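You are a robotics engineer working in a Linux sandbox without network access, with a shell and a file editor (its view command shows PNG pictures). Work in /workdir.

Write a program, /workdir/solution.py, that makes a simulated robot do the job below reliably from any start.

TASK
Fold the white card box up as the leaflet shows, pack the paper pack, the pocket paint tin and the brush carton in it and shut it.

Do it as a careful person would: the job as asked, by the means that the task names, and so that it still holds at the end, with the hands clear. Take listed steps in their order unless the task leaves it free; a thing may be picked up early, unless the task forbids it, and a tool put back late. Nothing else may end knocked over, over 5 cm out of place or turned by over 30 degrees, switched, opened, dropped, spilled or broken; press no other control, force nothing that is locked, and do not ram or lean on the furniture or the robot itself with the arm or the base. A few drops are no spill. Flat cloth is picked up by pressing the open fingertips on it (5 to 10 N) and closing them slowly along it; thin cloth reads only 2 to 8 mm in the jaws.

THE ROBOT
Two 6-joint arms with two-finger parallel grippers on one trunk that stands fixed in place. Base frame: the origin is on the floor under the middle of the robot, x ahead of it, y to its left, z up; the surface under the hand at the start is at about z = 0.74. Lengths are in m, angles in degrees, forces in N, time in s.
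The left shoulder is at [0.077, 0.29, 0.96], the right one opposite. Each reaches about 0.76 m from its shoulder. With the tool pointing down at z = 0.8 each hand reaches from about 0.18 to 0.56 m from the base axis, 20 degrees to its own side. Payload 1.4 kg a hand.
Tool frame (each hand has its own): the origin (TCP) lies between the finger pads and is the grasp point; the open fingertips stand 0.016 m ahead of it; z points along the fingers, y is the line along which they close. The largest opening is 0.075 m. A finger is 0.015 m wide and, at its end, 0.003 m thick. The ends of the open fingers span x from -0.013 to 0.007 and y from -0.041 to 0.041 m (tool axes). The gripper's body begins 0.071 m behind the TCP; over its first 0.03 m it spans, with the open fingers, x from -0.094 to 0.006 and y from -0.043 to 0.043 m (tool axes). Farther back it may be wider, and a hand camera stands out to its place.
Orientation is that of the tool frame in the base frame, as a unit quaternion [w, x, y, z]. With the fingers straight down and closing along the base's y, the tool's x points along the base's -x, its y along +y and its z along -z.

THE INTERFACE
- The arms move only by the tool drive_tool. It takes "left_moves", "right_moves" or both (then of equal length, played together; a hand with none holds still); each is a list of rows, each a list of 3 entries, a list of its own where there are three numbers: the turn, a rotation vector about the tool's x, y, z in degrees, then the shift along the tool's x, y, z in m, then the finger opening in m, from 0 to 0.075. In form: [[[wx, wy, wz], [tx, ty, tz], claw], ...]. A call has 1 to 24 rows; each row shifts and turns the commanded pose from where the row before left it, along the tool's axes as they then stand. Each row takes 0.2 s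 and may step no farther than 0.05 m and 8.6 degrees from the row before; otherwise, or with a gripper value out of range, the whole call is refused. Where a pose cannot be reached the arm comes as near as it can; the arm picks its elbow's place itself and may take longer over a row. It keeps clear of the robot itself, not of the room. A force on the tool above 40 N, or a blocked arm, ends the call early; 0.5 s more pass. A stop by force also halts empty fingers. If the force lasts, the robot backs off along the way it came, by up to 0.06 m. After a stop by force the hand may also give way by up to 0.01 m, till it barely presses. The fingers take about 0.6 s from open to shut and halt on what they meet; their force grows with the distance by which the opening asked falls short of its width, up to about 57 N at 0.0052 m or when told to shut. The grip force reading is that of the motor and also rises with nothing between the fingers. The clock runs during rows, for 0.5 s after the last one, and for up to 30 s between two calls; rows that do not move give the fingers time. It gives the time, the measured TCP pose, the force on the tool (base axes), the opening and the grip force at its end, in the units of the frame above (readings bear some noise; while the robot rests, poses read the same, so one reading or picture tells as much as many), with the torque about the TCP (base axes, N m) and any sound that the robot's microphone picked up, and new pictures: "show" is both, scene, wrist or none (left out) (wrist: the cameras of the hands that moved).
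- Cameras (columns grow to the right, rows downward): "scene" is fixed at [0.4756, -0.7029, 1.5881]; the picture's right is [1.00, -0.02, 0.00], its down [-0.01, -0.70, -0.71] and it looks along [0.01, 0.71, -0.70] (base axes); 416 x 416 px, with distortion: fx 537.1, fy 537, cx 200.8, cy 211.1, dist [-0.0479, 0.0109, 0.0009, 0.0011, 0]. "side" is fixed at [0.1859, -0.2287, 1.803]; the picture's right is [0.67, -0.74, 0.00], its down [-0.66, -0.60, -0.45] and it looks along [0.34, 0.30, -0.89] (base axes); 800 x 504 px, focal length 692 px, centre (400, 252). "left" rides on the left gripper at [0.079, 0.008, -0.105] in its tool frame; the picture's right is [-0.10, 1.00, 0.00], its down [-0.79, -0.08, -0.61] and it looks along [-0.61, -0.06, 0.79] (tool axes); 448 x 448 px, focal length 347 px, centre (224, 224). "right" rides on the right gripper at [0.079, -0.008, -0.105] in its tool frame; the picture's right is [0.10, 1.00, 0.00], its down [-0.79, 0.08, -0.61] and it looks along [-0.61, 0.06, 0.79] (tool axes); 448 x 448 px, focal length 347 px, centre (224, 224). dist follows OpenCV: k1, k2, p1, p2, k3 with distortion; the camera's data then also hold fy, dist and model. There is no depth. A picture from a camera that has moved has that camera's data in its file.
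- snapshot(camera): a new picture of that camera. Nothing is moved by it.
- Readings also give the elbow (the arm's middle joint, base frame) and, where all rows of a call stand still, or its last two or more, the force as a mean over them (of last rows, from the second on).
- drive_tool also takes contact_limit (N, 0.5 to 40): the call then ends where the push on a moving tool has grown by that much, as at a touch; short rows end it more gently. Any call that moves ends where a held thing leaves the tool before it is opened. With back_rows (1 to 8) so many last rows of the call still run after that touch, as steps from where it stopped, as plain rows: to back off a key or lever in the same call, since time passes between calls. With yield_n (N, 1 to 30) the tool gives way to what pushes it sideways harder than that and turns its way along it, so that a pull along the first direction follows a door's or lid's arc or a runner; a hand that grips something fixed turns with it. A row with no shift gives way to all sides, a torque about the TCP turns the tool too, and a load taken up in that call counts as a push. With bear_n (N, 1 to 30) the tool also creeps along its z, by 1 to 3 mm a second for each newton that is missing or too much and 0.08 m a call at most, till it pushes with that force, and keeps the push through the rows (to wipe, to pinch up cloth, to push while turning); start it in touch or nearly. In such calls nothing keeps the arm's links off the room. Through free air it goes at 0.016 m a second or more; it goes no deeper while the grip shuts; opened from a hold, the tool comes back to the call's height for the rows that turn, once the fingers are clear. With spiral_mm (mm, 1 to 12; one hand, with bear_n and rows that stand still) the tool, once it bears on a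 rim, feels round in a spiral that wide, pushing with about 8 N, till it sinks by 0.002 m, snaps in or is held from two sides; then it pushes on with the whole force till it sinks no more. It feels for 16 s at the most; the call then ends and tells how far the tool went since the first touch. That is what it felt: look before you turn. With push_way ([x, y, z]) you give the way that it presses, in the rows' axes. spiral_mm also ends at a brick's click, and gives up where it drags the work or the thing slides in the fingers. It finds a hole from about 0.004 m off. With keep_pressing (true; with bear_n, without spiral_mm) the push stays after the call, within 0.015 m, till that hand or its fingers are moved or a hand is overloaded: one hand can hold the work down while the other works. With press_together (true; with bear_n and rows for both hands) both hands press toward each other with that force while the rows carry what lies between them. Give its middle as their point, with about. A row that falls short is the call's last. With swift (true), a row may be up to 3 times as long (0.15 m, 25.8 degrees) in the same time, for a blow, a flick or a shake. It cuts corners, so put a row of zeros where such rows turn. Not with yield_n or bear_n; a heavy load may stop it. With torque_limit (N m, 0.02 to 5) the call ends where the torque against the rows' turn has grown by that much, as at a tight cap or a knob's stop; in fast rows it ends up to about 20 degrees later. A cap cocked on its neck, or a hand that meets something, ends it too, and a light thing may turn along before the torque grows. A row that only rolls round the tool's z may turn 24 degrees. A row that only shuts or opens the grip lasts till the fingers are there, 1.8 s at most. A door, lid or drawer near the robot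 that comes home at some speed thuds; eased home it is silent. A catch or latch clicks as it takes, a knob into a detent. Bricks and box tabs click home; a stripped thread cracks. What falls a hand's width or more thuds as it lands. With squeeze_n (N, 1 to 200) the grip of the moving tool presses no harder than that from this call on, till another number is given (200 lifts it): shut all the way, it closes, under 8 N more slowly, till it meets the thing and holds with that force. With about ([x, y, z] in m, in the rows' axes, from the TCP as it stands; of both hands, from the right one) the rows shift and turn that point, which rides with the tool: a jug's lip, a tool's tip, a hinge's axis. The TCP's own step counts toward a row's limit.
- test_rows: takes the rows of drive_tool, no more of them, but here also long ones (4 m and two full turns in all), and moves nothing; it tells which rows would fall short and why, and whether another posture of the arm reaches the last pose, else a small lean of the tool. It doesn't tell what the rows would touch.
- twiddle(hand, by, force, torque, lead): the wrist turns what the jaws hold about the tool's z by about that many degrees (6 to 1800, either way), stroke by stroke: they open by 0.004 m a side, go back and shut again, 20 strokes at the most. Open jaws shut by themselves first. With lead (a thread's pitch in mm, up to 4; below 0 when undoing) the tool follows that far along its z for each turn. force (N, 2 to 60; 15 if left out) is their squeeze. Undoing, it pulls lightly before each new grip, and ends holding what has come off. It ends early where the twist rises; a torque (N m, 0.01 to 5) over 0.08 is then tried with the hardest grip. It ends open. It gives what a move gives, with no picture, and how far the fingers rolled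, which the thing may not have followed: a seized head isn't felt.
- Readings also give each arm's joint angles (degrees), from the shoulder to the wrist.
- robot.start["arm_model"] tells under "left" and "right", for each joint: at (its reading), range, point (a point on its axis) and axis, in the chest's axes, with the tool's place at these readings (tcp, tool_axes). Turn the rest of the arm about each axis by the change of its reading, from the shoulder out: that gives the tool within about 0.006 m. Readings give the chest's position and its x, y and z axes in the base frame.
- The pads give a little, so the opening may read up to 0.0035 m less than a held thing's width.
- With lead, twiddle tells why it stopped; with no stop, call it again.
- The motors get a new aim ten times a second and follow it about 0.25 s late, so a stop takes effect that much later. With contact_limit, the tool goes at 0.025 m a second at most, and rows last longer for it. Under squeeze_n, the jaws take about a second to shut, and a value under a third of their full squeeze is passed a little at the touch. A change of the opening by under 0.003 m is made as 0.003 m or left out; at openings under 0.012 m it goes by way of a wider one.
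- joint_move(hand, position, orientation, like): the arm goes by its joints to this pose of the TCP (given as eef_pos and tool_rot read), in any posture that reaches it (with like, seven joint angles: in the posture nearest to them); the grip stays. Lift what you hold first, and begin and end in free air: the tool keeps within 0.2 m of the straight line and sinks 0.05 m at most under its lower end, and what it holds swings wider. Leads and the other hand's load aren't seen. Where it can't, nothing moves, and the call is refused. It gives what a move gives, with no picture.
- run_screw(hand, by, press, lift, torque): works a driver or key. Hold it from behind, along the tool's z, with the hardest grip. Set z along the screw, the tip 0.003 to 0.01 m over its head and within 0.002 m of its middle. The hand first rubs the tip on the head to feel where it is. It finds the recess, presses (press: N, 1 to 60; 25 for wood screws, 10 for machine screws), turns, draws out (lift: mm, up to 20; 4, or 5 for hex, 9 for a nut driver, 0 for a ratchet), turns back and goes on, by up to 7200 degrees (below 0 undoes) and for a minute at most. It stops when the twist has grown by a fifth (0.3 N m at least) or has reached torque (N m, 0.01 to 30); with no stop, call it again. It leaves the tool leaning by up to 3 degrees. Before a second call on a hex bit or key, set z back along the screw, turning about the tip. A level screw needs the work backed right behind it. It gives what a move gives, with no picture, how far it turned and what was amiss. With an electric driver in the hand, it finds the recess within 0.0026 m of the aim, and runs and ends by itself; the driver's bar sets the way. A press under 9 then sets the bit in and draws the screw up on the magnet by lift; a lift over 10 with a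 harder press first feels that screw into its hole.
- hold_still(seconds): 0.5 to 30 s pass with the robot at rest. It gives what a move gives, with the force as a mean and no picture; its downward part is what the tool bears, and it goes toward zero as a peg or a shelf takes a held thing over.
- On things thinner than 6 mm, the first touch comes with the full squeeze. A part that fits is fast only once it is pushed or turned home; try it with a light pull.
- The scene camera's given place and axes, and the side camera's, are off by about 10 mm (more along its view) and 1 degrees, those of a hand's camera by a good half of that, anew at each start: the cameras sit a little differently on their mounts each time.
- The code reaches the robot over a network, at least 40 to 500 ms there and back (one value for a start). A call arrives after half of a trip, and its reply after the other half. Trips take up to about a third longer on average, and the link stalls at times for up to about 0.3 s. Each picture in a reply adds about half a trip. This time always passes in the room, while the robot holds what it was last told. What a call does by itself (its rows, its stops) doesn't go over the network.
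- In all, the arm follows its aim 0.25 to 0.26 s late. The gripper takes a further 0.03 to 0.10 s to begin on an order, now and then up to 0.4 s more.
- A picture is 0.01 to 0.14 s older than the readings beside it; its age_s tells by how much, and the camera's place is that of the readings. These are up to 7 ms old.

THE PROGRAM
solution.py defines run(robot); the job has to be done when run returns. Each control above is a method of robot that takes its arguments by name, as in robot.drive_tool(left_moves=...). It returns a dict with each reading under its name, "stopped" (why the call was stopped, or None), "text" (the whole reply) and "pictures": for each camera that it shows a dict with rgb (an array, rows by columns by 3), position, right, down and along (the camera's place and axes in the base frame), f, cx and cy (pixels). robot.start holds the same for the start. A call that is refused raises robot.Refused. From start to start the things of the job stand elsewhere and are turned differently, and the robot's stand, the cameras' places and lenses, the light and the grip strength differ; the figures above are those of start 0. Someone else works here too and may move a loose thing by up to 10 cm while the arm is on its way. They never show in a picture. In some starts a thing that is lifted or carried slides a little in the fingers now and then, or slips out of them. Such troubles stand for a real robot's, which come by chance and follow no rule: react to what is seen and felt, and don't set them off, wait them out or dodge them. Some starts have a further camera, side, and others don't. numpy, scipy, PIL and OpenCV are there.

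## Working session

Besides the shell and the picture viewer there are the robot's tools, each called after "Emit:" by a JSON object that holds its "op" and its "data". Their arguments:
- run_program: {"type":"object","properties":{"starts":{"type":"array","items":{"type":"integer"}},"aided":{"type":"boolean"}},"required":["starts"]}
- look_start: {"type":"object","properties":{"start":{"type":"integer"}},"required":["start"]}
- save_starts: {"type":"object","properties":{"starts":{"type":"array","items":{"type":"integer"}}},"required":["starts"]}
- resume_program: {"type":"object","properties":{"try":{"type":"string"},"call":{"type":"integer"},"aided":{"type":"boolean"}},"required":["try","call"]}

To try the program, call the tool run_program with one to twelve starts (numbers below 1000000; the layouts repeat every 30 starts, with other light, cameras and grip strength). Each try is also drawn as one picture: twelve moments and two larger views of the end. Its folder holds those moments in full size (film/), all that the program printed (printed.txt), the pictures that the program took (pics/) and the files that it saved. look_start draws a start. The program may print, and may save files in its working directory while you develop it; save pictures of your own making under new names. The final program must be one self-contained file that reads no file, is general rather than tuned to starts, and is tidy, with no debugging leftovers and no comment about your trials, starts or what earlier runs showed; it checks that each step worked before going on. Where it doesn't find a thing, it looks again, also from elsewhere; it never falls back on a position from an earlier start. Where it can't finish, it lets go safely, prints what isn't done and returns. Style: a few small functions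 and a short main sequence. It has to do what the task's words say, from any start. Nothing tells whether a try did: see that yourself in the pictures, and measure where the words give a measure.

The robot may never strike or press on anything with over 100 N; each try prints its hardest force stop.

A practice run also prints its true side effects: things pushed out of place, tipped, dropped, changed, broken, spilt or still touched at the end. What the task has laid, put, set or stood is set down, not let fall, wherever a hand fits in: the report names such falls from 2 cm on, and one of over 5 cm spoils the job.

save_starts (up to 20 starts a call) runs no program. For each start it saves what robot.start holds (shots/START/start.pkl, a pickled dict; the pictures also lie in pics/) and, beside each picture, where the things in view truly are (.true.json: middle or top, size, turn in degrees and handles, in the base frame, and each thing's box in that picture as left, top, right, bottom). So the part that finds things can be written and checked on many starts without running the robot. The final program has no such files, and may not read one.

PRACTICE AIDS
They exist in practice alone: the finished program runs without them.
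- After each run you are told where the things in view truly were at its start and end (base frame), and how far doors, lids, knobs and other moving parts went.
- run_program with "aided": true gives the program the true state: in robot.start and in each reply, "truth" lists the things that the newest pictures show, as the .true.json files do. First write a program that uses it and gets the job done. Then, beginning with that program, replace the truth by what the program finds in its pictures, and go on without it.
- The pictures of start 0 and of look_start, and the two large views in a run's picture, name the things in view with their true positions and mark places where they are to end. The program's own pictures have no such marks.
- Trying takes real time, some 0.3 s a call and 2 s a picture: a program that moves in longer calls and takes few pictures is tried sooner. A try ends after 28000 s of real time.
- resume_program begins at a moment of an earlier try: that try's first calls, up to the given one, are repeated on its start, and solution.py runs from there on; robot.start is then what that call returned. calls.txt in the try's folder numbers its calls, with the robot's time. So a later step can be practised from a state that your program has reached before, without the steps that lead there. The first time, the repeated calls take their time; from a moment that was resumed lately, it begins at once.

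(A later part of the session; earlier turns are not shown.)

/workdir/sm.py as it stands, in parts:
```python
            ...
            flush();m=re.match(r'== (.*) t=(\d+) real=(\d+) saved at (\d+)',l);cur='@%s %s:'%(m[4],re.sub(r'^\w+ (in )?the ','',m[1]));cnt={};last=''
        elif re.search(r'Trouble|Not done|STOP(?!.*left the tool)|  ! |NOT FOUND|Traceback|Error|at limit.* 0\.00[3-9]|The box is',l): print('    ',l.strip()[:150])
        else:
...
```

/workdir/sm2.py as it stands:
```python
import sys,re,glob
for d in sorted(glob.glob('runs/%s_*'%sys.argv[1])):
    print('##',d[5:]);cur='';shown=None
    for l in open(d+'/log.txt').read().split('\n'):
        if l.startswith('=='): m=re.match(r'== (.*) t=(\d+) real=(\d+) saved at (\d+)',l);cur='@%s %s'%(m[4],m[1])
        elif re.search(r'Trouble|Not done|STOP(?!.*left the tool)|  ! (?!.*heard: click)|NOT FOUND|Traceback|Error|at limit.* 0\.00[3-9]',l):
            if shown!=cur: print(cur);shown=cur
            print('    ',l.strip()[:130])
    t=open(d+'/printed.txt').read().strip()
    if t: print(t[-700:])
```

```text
truly, at the start (base frame, m): white card box middle [0.542, 0.153, 0.741], turned 38.0 degrees; paper pack middle [0.565, -0.253, 0.748], turned -2.0 degrees; white card box inside top [0.541, 0.155, 0.743], turned 38.0 degrees; pocket paint tin middle [0.426, -0.149, 0.749], turned 88.0 degrees; brush carton middle [0.58, -0.134, 0.748], turned 121.0 degrees; white card box left back ear middle [0.392, 0.163, 0.741], turned to 0.0 degrees (shut 90.0, open 0.0); white card box left lid wing middle [0.338, 0.248, 0.741], turned to 0.0 degrees (shut 90.0, open 0.0); white card box left side middle [0.455, 0.084, 0.741], turned to 0.0 degrees (shut 90.0, open 0.0); white card box back wall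 middle [0.479, 0.233, 0.741], turned to -0.0 degrees (shut 90.0, open 0.0); white card box lid middle [0.419, 0.309, 0.741], turned to -0.0 degrees (shut 90.0, open 0.0); white card box left front ear middle [0.519, 0.004, 0.741], turned to -0.0 degrees (shut 90.0, open 0.0); white card box lid flap middle [0.362, 0.381, 0.741], turned to 0.0 degrees (shut 90.0, open 0.0); white card box front wall middle [0.606, 0.074, 0.741], turned to -0.0 degrees (shut 90.0, open 0.0); white card box right lid wing middle [0.496, 0.374, 0.741], turned to 0.0 degrees (shut 90.0, open 0.0); white card box right back ear middle [0.567, 0.302, 0.741], turned to 0.0 degrees (shut 90.0, open 0.0); white card box wall top middle [0.623, 0.051, 0.741], turned to -0.0 degrees (shut 90.0, open 0.0)
truly, at the end (base frame, m): white card box middle [0.408, 0.15, 0.741], turned -1.0 degrees; paper pack middle [0.384, 0.187, 0.751], turned -1.0 degrees; white card box inside top [0.408, 0.152, 0.743], turned -1.0 degrees; pocket paint tin middle [0.383, 0.126, 0.752], turned -1.0 degrees; brush carton middle [0.46, 0.157, 0.751], turned 89.0 degrees; brass thumb nut middle [0.419, 0.6, 0.746], turned -90.0 degrees; white card box left back ear middle [0.35, 0.224, 0.767], turned to 90.6 degrees (shut 90.0, open 0.0); brass thumb nut middle [0.419, 0.66, 0.746], turned -90.0 degrees; white card box back wall middle [0.409, 0.228, 0.767], turned to 87.9 degrees (shut 90.0, open 0.0); white card box left lid wing middle [0.325, 0.156, 0.769], turned to 87.9 degrees (shut 90.0, open 0.0); white card box left side middle [0.321, 0.152, 0.767], turned to 89.7 degrees (shut 90.0, open 0.0); white card box right back ear middle [0.468, 0.222, 0.767], turned to 90.5 degrees (shut 90.0, open 0.0);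 white card box lid middle [0.408, 0.157, 0.788], turned to 94.5 degrees (shut 90.0, open 0.0); white page block middle [0.584, 0.566, 0.801], turned 0.0 degrees; blue divider middle [0.59, 0.611, 0.801], turned 0.0 degrees
truly, parts that move: white card box left back ear turns from 90 (shut) to 0 (open) degrees: 0 at the start, -6.1 to 160.2 on the way, 90.6 at the end; white card box left lid wing turns from 90 (shut) to 0 (open) degrees: 0 at the start, 0 to 151.6 on the way, 87.9 at the end; white card box left side turns from 90 (shut) to 0 (open) degrees: 0 at the start, 0 to 137.5 on the way, 89.7 at the end; white card box back wall turns from 90 (shut) to 0 (open) degrees: -0 at the start, -2.9 to 90.5 on the way, 87.9 at the end; white card box lid turns from 90 (shut) to 0 (open) degrees: -0 at the start, -1.6 to 95 on the way, 94.5 at the end; white card box left front ear turns from 90 (shut) to 0 (open) degrees: -0 at the start, -6.1 to 153.9 on the way, 89.6 at the end; white card box lid flap turns from 90 (shut) to 0 (open) degrees: 0 at the start, 0 to 107.1 on the way, 85.3 at the end; white card box front wall turns from 90 (shut) to 0 (open) degrees: -0 at the start, -3.6 to 92.4 on the way, 89.5 at the end

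start 88: the program ran to its end; ended at 29 s after 17 calls; force stops 0; side effects: none; picture: runs/114_start88/film.png
truly, at the start (base frame, m): white card box middle [0.457, 0.154, 0.741], turned 5.0 degrees; paper pack middle [0.413, -0.107, 0.748], turned -107.0 degrees; white card box inside top [0.457, 0.155, 0.743], turned 5.0 degrees; pocket paint tin middle [0.316, -0.038, 0.749], turned -77.0 degrees; brush carton middle [0.527, -0.089, 0.748], turned -153.0 degrees; white card box left side middle [0.346, 0.144, 0.741], turned to 0.0 degrees (shut 90.0, open 0.0); white card box left front ear middle [0.355, 0.042, 0.741], turned to -0.0 degrees (shut 90.0, open 0.0); white card box left back ear middle [0.337, 0.244, 0.741], turned to 0.0 degrees (shut 90.0, open 0.0); white card box front wall middle [0.466, 0.052, 0.741], turned to -0.0 degrees (shut 90.0, open 0.0); white card box wall top middle [0.469, 0.024, 0.741], turned to -0.0 degrees (shut 90.0, open 0.0); white card box inner wall middle [0.471, -0.004, 0.741], turned to -0.0 degrees (shut 90.0, open 0.0); white card box back wall middle [0.448, 0.255, 0.741], turned to -0.0 degrees (shut 90.0, open 0.0); white card box left lid wing middle [0.338, 0.345, 0.741], turned to 0.0 degrees (shut 90.0, open 0.0); white card box right side middle [0.568, 0.164, 0.741], turned to 0.0 degrees (shut 90.0, open 0.0); white card box right front ear middle [0.577, 0.062, 0.741], turned to -0.0 degrees (shut 90.0, open 0.0); white card box lid middle [0.439, 0.351, 0.741], turned to 0.0 degrees (shut 90.0, open 0.0)
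truly, at the end (base frame, m): white card box middle [0.457, 0.154, 0.741], turned 5.0 degrees; paper pack middle [0.413, -0.107, 0.748], turned -107.0 degrees; white card box inside top [0.457, 0.155, 0.743], turned 5.0 degrees; pocket paint tin middle [0.316, -0.038, 0.749], turned -77.0 degrees; brush carton middle [0.527, -0.089, 0.748], turned -153.0 degrees; white card box left lid wing middle [0.338, 0.345, 0.741], turned to 0.0 degrees (shut 90.0, open 0.0); white card box lid flap middle [0.431, 0.443, 0.741], turned to 0.0 degrees (shut 90.0, open 0.0); white card box lid middle [0.439, 0.351, 0.741], turned to 0.0 degrees (shut 90.0, open 0.0); white card box left back ear middle [0.337, 0.244, 0.741], turned to 0.0 degrees (shut 90.0, open 0.0); brass thumb nut middle [0.319, 0.75, 0.746], turned -90.0 degrees; white page block middle [0.484, 0.716, 0.801], turned 0.0 degrees; white card box back wall middle [0.448, 0.255, 0.741], turned to -0.0 degrees (shut 90.0, open 0.0); brass thumb nut middle [0.319, 0.81, 0.746], turned -90.0 degrees; white card box right lid wing middle [0.539, 0.363, 0.741], turned to 0.0 degrees (shut 90.0, open 0.0); white card box left side middle [0.346, 0.144, 0.741], turned to 0.0 degrees (shut 90.0, open 0.0); blue divider middle [0.49, 0.761, 0.801], turned 0.0 degrees
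truly, parts that move: white card box left side turns from 90 (shut) to 0 (open) degrees: 0 at the start, 0 to 0 on the way, 0 at the end; white card box left front ear turns from 90 (shut) to 0 (open) degrees: -0 at the start, -0 to -0 on the way, -0 at the end; white card box left back ear turns from 90 (shut) to 0 (open) degrees: 0 at the start, 0 to 0 on the way, 0 at the end; white card box front wall turns from 90 (shut) to 0 (open) degrees: -0 at the start, -0 to -0 on the way, -0 at the end; white card box wall top turns from 90 (shut) to 0 (open) degrees: -0 at the start, -0 to -0 on the way, -0 at the end; white card box inner wall turns from 90 (shut) to 0 (open) degrees: -0 at the start, -0 to -0 on the way, -0 at the end; white card box back wall turns from 90 (shut) to 0 (open) degrees: -0 at the start, -0 to -0 on the way, -0 at the end; white card box left lid wing turns from 90 (shut) to 0 (open) degrees: 0 at the start, 0 to 0 on the way, 0 at the end

start 89: the program ran to its end; ended at 1437 s after 596 calls; force stops 0; side effects: none; picture: runs/114_start89/film.png
truly, at the start (base frame, m): white card box middle [0.401, 0.172, 0.741], turned 13.0 degrees; paper pack middle [0.446, -0.106, 0.748], turned 167.0 degrees; white card box inside top [0.401, 0.174, 0.743], turned 13.0 degrees; pocket paint tin middle [0.3, -0.116, 0.749], turned -1.0 degrees; brush carton middle [0.646, -0.085, 0.748], turned -82.0 degrees; white card box left side middle [0.292, 0.147, 0.741], turned to 0.0 degrees (shut 90.0, open 0.0); white card box left back ear middle [0.27, 0.246, 0.741], turned to 0.0 degrees (shut 90.0, open 0.0); white card box left front ear middle [0.315, 0.047, 0.741], turned to -0.0 degrees (shut 90.0, open 0.0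); white card box back wall middle [0.378, 0.272, 0.741], turned to -0.0 degrees (shut 90.0, open 0.0); white card box front wall middle [0.424, 0.073, 0.741], turned to -0.0 degrees (shut 90.0, open 0.0); white card box wall top middle [0.43, 0.046, 0.741], turned to -0.0 degrees (shut 90.0, open 0.0); white card box left lid wing middle [0.257, 0.346, 0.741], turned to 0.0 degrees (shut 90.0, open 0.0); white card box inner wall middle [0.437, 0.018, 0.741], turned to -0.0 degrees (shut 90.0, open 0.0); white card box lid middle [0.356, 0.366, 0.741], turned to 0.0 degrees (shut 90.0, open 0.0); white card box right side middle [0.51, 0.198, 0.741], turned to 0.0 degrees (shut 90.0, open 0.0); white card box right back ear middle [0.487, 0.296, 0.741], turned to 0.0 degrees (shut 90.0, open 0.0)
truly, at the end (base frame, m): white card box middle [0.405, 0.143, 0.741], turned -1.0 degrees; paper pack middle [0.384, 0.176, 0.751], turned 178.0 degrees; pocket paint tin middle [0.381, 0.115, 0.752], turned 1.0 degrees; brush carton middle [0.456, 0.147, 0.755], turned 89.0 degrees; white card box left back ear middle [0.348, 0.217, 0.767], turned to 90.0 degrees (shut 90.0, open 0.0); brass thumb nut middle [0.319, 0.75, 0.746], turned -90.0 degrees; white card box back wall middle [0.407, 0.22, 0.767], turned to 87.5 degrees (shut 90.0, open 0.0); white card box left lid wing middle [0.323, 0.148, 0.772], turned to 88.2 degrees (shut 90.0, open 0.0); white card box left side middle [0.319, 0.144, 0.767], turned to 89.5 degrees (shut 90.0, open 0.0); white page block middle [0.484, 0.716, 0.801], turned 0.0 degrees; white card box lid middle [0.405, 0.15, 0.791], turned to 92.6 degrees (shut 90.0, open 0.0); white card box right back ear middle [0.465, 0.215, 0.767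], turned to 90.1 degrees (shut 90.0, open 0.0); blue divider middle [0.49, 0.761, 0.801], turned 0.0 degrees
truly, parts that move: white card box left side turns from 90 (shut) to 0 (open) degrees: 0 at the start, 0 to 137.2 on the way, 89.5 at the end; white card box left back ear turns from 90 (shut) to 0 (open) degrees: 0 at the start, -5.4 to 160.3 on the way, 90 at the end; white card box left front ear turns from 90 (shut) to 0 (open) degrees: -0 at the start, -5.4 to 153.4 on the way, 89.6 at the end; white card box back wall turns from 90 (shut) to 0 (open) degrees: -0 at the start, -1.3 to 90.5 on the way, 87.5 at the end; white card box front wall turns from 90 (shut) to 0 (open) degrees: -0 at the start, -1.5 to 91.1 on the way, 89.5 at the end; white card box wall top turns from 90 (shut) to 0 (open) degrees: -0 at the start, -0.1 to 85.1 on the way, 80 at the end; white card box left lid wing turns from 90 (shut) to 0 (open) degrees: 0 at the start, 0 to 151.1 on the way, 88.2 at the end; white card box inner wall turns from 90 (shut) to 0 (open) degrees: -0 at the start, -0 to 123.3 on the way, 99.1 at the end
```

```bash
cd /workdir && sed -i 's/|The box is//' sm2.py; python3 sm2.py 114 | cut -c1-140; grep -c "The box is folded" runs/114*/log.txt | tr '\n' ' '
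```

```text
## 114_start60
## 114_start61
@536 shut the box
     ! 543 right hand out of reach, approached as far as the arm can: row 4 (row 4: the arm would meet the robot's body; short by 0.025
## 114_start63
## 114_start65
@568 shut the box
     ! 575 right hand out of reach, approached as far as the arm can: row 4 (row 4: the arm would meet the robot's body; short by 0.008
## 114_start68
## 114_start69
@555 shut the box
     ! 563 right hand out of reach, approached as far as the arm can: row 4 (row 4: the arm would meet the robot's body; short by 0.028
## 114_start71
@530 shut the box
     ! 537 right hand out of reach, approached as far as the arm can: row 4 (row 4: the arm would meet the robot's body; short by 0.005
## 114_start73
@304 roll in the front wall
     STOP 348 stopped in row 2 (left hand): the force on the tool passed its limit at 40 N (the readings are from after the
## 114_start77
## 114_start85
@535 pack the brush carton
     554 brush carton NOT FOUND 471 -130 123 score 0.68 | 87 -14 -3 z12 t90
## 114_start88
@0 find the blank
     Trouble: the blank is not to be seen
     Trouble: the blank is not to be seen
     Trouble: the blank is not to be seen
     Not done: find the blank, make room for folding, fold the right side, fold the left side, fold the left back ear, fold the right b
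## 114_start89
@490 pack the brush carton
     502 brush carton NOT FOUND 462 -86 99 score 0.16 | 137 -4 -3 z12 t90
runs/114_start60/log.txt:1 runs/114_start61/log.txt:1 runs/114_start63/log.txt:1 runs/114_start65/log.txt:1 runs/114_start68/log.txt:1 runs/114_start69/log.txt:1 runs/114_start71/log.txt:1 runs/114_start73/log.txt:1 runs/114_start77/log.txt:1 runs/114_start85/log.txt:1 runs/114_start88/log.txt:0 runs/114_start89/log.txt:1 
```

```bash
cd /workdir && cat c_main.py && cat c_job.py && cat mk.sh build.py dev.py
```

```text
from c_lid import *

# ---------------------------------------------------------------- the job


def begin(bot):
    """Find the blank, and choose where on the table to work on it."""
    bot.stand_clear()
    pictures = [bot.picture(name) for name in bot.fixed]
    if not bot.world.find_blank(pictures):
        raise Failed("the blank is not to be seen")
    bot.calibrate(bot.left, bot.box.at(0, 30))
    for picture in pictures:
        picture.calibrate(bot.world.state[World.PARTS[picture.name]])
    bot.place = np.array([np.clip(1000 * table_edge(pictures) + 82, 408, 422), 197, -1])
    dev.say('edge', table_edge(pictures), bot.place)


def clear_table(bot):
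    set_box(bot, [bot.place[0], np.clip(1000 * bot.box.centre[1] + 30, bot.place[1], 290), 0], (20, 40, 6))
    bot.park(bot.left)
    bot.calibrate(bot.right, bot.box.at(0, -130))
    make_room(bot)


def fold_front(bot):
    roll_front(bot)
    seat_front(bot)


def attempt(bot, step, *arguments):
    """Do a step, starting it afresh if it fails; False if it cannot be done."""
    for again in range(3):
        if again and dev.ONCE: break
        try:
            if again and bot.place is not None:
                bot.survey(None)
            if step not in (begin, clear_table) and bot.box["back"] < 30:
                set_box(bot, bot.place)
            step(bot, *arguments)
            return True
        except (Failed, bot.link.Refused) as trouble:
            print("Trouble:", trouble)
            bot.stand_clear()
    return False


def run(robot):
    robot = dev.Link(robot)
    bot = Job(robot)
    steps = [("find the blank", begin), ("make room for folding", clear_table),
             *[(f"fold the {name}", fold_panel, bot.left, name, 78, 145) for name in ("right side", "left side")],
             *[(f"fold the {name} ear", fold_ear, f"{name} ear", angle)
               for name, angle in (("left back", 92), ("right back", 92), ("right front", 86), ("left front", 86))],
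             ("crease the inner wall", fold_inner), ("roll in the front wall", fold_front), ("fold the wings and flap", fold_lid),
             *[(f"pack the {item.name}", pack, item) for item in bot.items], ("shut the box", shut)]
    steps = dev.resume(bot, steps)
    for done, (_, *step) in enumerate(steps):
        dev.stage(bot, _)
        if not attempt(bot, *step):
            print("Not done:", ", ".join(name for name, *_ in steps[done:]))
            return
    print("The box is folded, packed and shut.")
from c_see import *

# ---------------------------------------------------------------- moving about and looking

PARK = {"left": (0.20, 0.47, 0.97), "right": (0.20, -0.47, 0.97)}


def azimuth(vector):
    return np.degrees(np.arctan2(vector[1], vector[0]))


class Job(Robot):
    """The robot together with what it knows of the box and the things to pack."""

    def __init__(self, link):
        super().__init__(link)
        self.world = World(self)
        self.fixed = ["side", "scene"] if "side" in link.start["pictures"] else ["scene"]
        self.place, self.calibrated = None, []
        self.items = [Item("paper pack", (88, 55, 16), (8, 42, 0.33), (-22, 35, 0)),
                      Item("paint tin", (95, 45, 18), (150, 205, 0.2), (-22, -27, 0)),
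                      Item("brush carton", (110, 24, 17), (245, 325, 0.15), (52, 4, -90))]

    @property
    def box(self):
        return self.world.box

    def picture(self, name):
        picture = Picture(name, self.link.snapshot(camera=name)["pictures"][name], self)
        picture.calibrate(self.world.state[World.PARTS[name]])
        return picture

    def rise(self, arm, height):
        tip, R = arm.goal
        if tip[2] < TABLE + height - 0.003:
            self.move(arm, np.r_[tip[:2], TABLE + height], R)

    def travel(self, arm, tip, R, opening=None, height=0.1):
        """Go to a pose by way of free air."""
        self.rise(arm, height)
        above = np.r_[tip[:2], max(tip[2], TABLE + height)]
        q = arm.posture(above, R)
        if q is None or not self.swing(arm, q, opening):
            raise Failed(f"the {arm.name} hand cannot get there")
        if tip[2] < above[2] - 0.001:
            self.move(arm, tip, R)

    def park(self, arm, height=0.08):
        tip = np.array(PARK[arm.name])
        if np.linalg.norm(arm.goal[0] - tip) > 0.04:
            self.travel(arm, tip, tool(azimuth(tip - arm.points[0])), OPEN, height)

    def stand_clear(self):
        """Let go of everything and take both hands away."""
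        for arm in self.arms:
            for move in (lambda: self.follow({arm: [(None, None, min(arm.width + 0.012, OPEN), FREE)] * 4}, squeeze_n=200),
                         lambda: self.rise(arm, 0.04), lambda: self.rise(arm, 0.1), lambda: self.park(arm, 0)):
                with contextlib.suppress(Failed, self.link.Refused):
                    move()

    def calibrate(self, arm, target):
        """Learn the arm's errors from several views of the blank."""
        if arm.name in self.calibrated:
            return
        ahead, reach = azimuth(target - arm.points[0]), np.clip(np.linalg.norm((target - arm.points[0])[:2]), 0.36, 0.54)
        pictures = []
        for farther, height, roll, lean, aside in ((-0.06, 0.17, 0, 5, 0), (0.0, 0.13, 70, 15, 30),
                                                   (0.02, 0.1, -70, 15, -30), (-0.1, 0.1, 0, 20, 0)):
            tip = arm.points[0] * [1, 1, 0] + yaw(ahead) @ [reach + farther, 0, TABLE + height]
            self.travel(arm, tip, tool(ahead + roll, max(lean, 220 * (reach + farther - 0.41)), ahead + aside), OPEN)
            pictures.append(self.picture(arm.name))
            if not self.world.observe(pictures[-1]):
                self.world.relocate([self.picture(name) for name in self.fixed], ())
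                self.world.observe(pictures[-1])
            dev.check(self, pictures[-1:], (), [1])
        self.world.observe_fingertips(pictures)
        self.calibrated.append(arm.name)

    def survey(self, arm, names=()):
        """Find the box again after it was handled, and the angle that some creases have kept."""
        world = self.world
        names = sorted({*names, *world.doubtful()}, key=NAMES.index)
        pictures = [self.picture(name) for name in ((arm.name, self.fixed[0]) if arm else self.fixed)]
        shares = world.relocate(pictures, names)
        if names:
            for k, name in enumerate(names):
                world.scan(pictures, name, names[k + 1:])
            shares = np.maximum(shares, [world.observe(picture) for picture in pictures])
        dev.check(self, pictures, names, shares)
        if not any(shares):
            raise Failed("the box is not to be seen")

    def pin(self, arm, point, R, push, way):
        """Hold the card down with the shut fingertips, which come in from the side."""
        self.travel(arm, point + 0.05 * UP - way, R, 0.0)
        self.move(arm, point + 0.012 * UP, step=0.02)
        self.follow({arm: [(point - 0.003 * UP, R), (point, R, None, wrench(push))]}, step=0.008)
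        miss = arm.pose[0] - point
        if miss[2] > 0.008 or np.linalg.norm(miss) > 0.025:
            raise Failed(f"the {arm.name} hand cannot hold the box down")

    def unpin(self, arm, way):
        tip = arm.goal[0]
        self.retreat(arm, [(None, None, None, FREE), (tip + 0.015 * UP,), (tip + 0.07 * UP - way,)])
#!/bin/bash
# usage: mk.sh "dev statements"
cat > /workdir/solution.py <<F
import sys
sys.path.insert(0,'/workdir')
import dev
$1
from c_main import run
F
"""concatenate the parts into the final program"""
import re,sys
HEAD='''"""Fold a flat card blank into a box, pack three things into it and shut the lid, with two soft arms.

A Kalman filter fits a folding model of the blank to the cameras' pictures. It tracks where the box lies, how far
each crease is folded and how the arms' readings err, and all motions are planned from that model.
"""
'''
out=[HEAD]
for name in 'arm box see job fold roll item lid main'.split():
    lines=[l for l in open(f'c_{name}.py').read().split('\n') if not re.search(r'^from c_\w+ import|\bdev\.|import dev|# dev',l)]
    out.append('\n'.join(lines).strip('\n')+'\n\n\n')
s=''.join(out).rstrip('\n')+'\n'
open(sys.argv[1] if len(sys.argv)>1 else 'solution.py','w').write(s)
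print(len(s.split('\n')),'lines; longest',max(map(len,s.split('\n'))))
compile(s,'solution.py','exec')
"""Development hooks; every line that mentions dev is stripped from the final program."""
import pickle, os, sys, time, numpy as np, cv2
np.set_printoptions(precision=3,suppress=True,linewidth=200)
SHORT={'left side':'L','right side':'R','left back ear':'LB','right back ear':'RB','left front ear':'LF','right front ear':'RF','back wall':'back','front wall':'front','wall top':'top','inner wall':'inner','lid':'lid','lid flap':'flap','left lid wing':'LW','right lid wing':'RW','pocket paint tin':'paint tin'}
KEY={'left side':'L','right side':'R','left back ear':'LB','right back ear':'RB','left front ear':'LF','right front ear':'RF','left wing':'LW','right wing':'RW'}
RESUME=None;ONCE=False;UNTIL=None;NOSIDE=False;note='';T0=time.time()
START=int(os.getcwd().split('start')[-1]) if 'start' in os.getcwd() else -1
class Link:
    def __init__(s,robot,n=0):
        s.r=robot;s.start=robot.start;s.Refused=robot.Refused;s.n=n;s.truth={};s.seen={};s.note(robot.start)
        if NOSIDE: s.start['pictures'].pop('side',None)
        if START>=0: sys.stdout=open('log.txt','w',buffering=1)
    def note(s,r):
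        for t in r.get('truth') or []:
            k=t['name'].replace('white card box ','');k=SHORT.get(k,k);s.truth[k]=t;s.seen[k]=s.n
    def __getattr__(s,name):
        def call(**kw):
            s.n+=1;r=getattr(s.r,name)(**kw);s.note(r)
            if r['stopped']: print('  STOP',s.n,r['stopped'][:110])
            for l in r['text'].split('\n'):
                if any(w in l for w in('short','sound','heard','click','thud','out of reach')): print('  !',s.n,l[:200])
            return r
        return call
    def angles(s):
        old=s.__dict__.setdefault('old',{});new={k:t['now'] for k,t in s.truth.items() if 'now' in t and abs(t['now']-old.get(k,0))>2.5};old.update(new)
        return ' '.join('%s=%.0f'%x for x in new.items())
def say(*a): print('  ',*a)
def draw(w,p):
    px,n,free,_,_=w.linearise(p,w.state);im=p.rgb[...,::-1].copy()
    for u,k,f in zip(px,n,free):
        cv2.line(im,tuple(np.rint(u*16).astype(int)),tuple(np.rint((u+2*k)*16).astype(int)),(0,0,255) if f else (255,0,0),1,cv2.LINE_AA,4)
    return im
def save(bot):
    w=bot.world
    pickle.dump(([a.__dict__ for a in bot.arms],{k:v for k,v in bot.__dict__.items() if k not in('link','left','right','arms','reply','world','items')},[i.__dict__ for i in bot.items],bot.link.truth,w.state,w.cover),open(f'state_{bot.link.n}.pkl','wb'));print('saved at',bot.link.n)
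def restore(bot,run,n):
    A,extra,I,truth,x,P=pickle.load(open(f'/workdir/runs/{run}/state_{n}.pkl','rb'))
    for a,d in zip(bot.arms,A): a.__dict__.update({'adrift':True,**d})
    for a,d in zip(bot.items,I): a.centre,a.yaw=d['centre'],d['yaw']
    NOSIDE and extra.pop('fixed');bot.__dict__.update(extra);bot.world.cover=P;bot.world.publish(x)
    bot.link.n=n;bot.link.seen={**{k:0 for k in truth},**{k:n for k in bot.link.truth}};bot.link.truth={**truth,**bot.link.truth};bot.link.angles()
def resume(bot,steps):
    names=[s[0] for s in steps]
    if UNTIL: steps=steps[:[UNTIL in n for n in names].index(True)+1]+[('stop',lambda bot:None)]
    if RESUME:
        restore(bot,*RESUME);steps=steps[names.index(bot.stage):]
    return steps
def stage(bot,name):
    bot.stage=name;print('==',name,'t=%.0f real=%.0f'%(bot.reply.get('time',0),time.time()-T0),end=' ');save(bot)
def felt(a):
    G=a.give(a.q)[:,:3];e=getattr(a,'sent',a.q)-a.q;W=1/np.array([0.35,1.25,0.8,0.55,0.7,0.6])
    return np.linalg.lstsq(G*W[:,None],e*W,rcond=None)[0]
def error(bot):
    c=bot.box.centre;x=bot.link.truth.get('white card box')
    return '' if not x else '| %.0f %.0f %.0f t%s'%(1000*(x['centre'][0]-c[0]),1000*(x['centre'][1]-c[1]),(x['yaw']-bot.box.yaw+180)%360-180,x['tilt'])
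def status(bot,t='',arms=None):
    L=bot.link;c,B=bot.box.centre,bot.box.axes
    i=lambda v:','.join('%.0f'%k for k in v)
    f=lambda a:'%s(%s)F(%s)g%.0f'%(a.name[0],i(1000*B.T@(a.pose[0]-c)),i(B.T@felt(a)),1000*a.width)
    print(L.n,t,*[f(a) for a in arms or []],L.angles(),error(bot))
def true_angle(bot,n): return bot.link.truth.get(KEY.get(n,n),{}).get('now',np.nan)
def leaned(bot,a,c):
    z=a.pose[1][:,2];return np.degrees(np.arctan2(z@c.out,-z[2]))
def prised(bot,arm,crease):
    print('  prise',note,'lean %.0f g%.0f/%.0f gf%.0f'%(leaned(bot,arm,crease),1000*arm.width,1000*arm.opening,arm.grip),[true_angle(bot,n) for n in crease.creases],'guess %.0f'%bot.box[crease.name])
def check(bot,pictures,names,shares):
    from c_box import NAMES
    w=bot.world
    print(bot.link.n,'see',*['%s %.0f/%.0f'%(KEY.get(n,n),bot.box[n],true_angle(bot,n)) for n in names],'at %.0f %.0f %.0f'%tuple(w.state[w.PLACE]),np.round(shares,1) if min(shares)<0.6 else '',error(bot))
    for p in pictures: cv2.imwrite('see_%03d_%s.jpg'%(bot.link.n,p.name),draw(w,p))
    pickle.dump((pictures,w.state,w.cover,names,[true_angle(bot,n) for n in NAMES]),open('see_%03d.pkl'%bot.link.n,'wb'))
def item(bot,it,found):
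    t=bot.link.truth.get(it.name)
    print(bot.link.n,it.name,'found' if found else 'NOT FOUND','%.0f %.0f %.0f score %.2f'%(*1000*it.centre[:2],it.yaw,it.score),'' if not t else '| %.0f %.0f %.0f z%.0f t%s'%(*1000*(t['centre']-it.centre)[:2],(t['yaw']-it.yaw+90)%180-90,1000*t['centre'][2]-740,t['tilt']))
def lid_state(bot):
    L=bot.link
    if 'white card box' in L.truth: print('     ',*['%s%s %.0f'%(k,'' if L.seen[k]>=L.n-1 else '?',L.truth[k]['now']) for k in('back','lid','flap','LW','RW') if k in L.truth])
def roll_state(bot):
    L=bot.link
    if 'white card box' in L.truth: print('     ',*['%s%s %.1f'%(k,'' if L.seen[k]>=L.n else '?',L.truth[k]['now']) for k in('front','top','inner') if k in L.truth])
JOINTS=[]
def joints(bot):
    with open('joints.pkl','ab') as f: pickle.dump((bot.link.n,[(a.aim,getattr(a,'sent',a.aim),a.q,a.heading,a.push,a.width,a.grip,bot.reply[a.name+'_ft_force']) for a in bot.arms]),f)
SPOIL=[]
def spoil(n):
    if n in SPOIL: SPOIL.remove(n);print('SPOILT',n);return True
```

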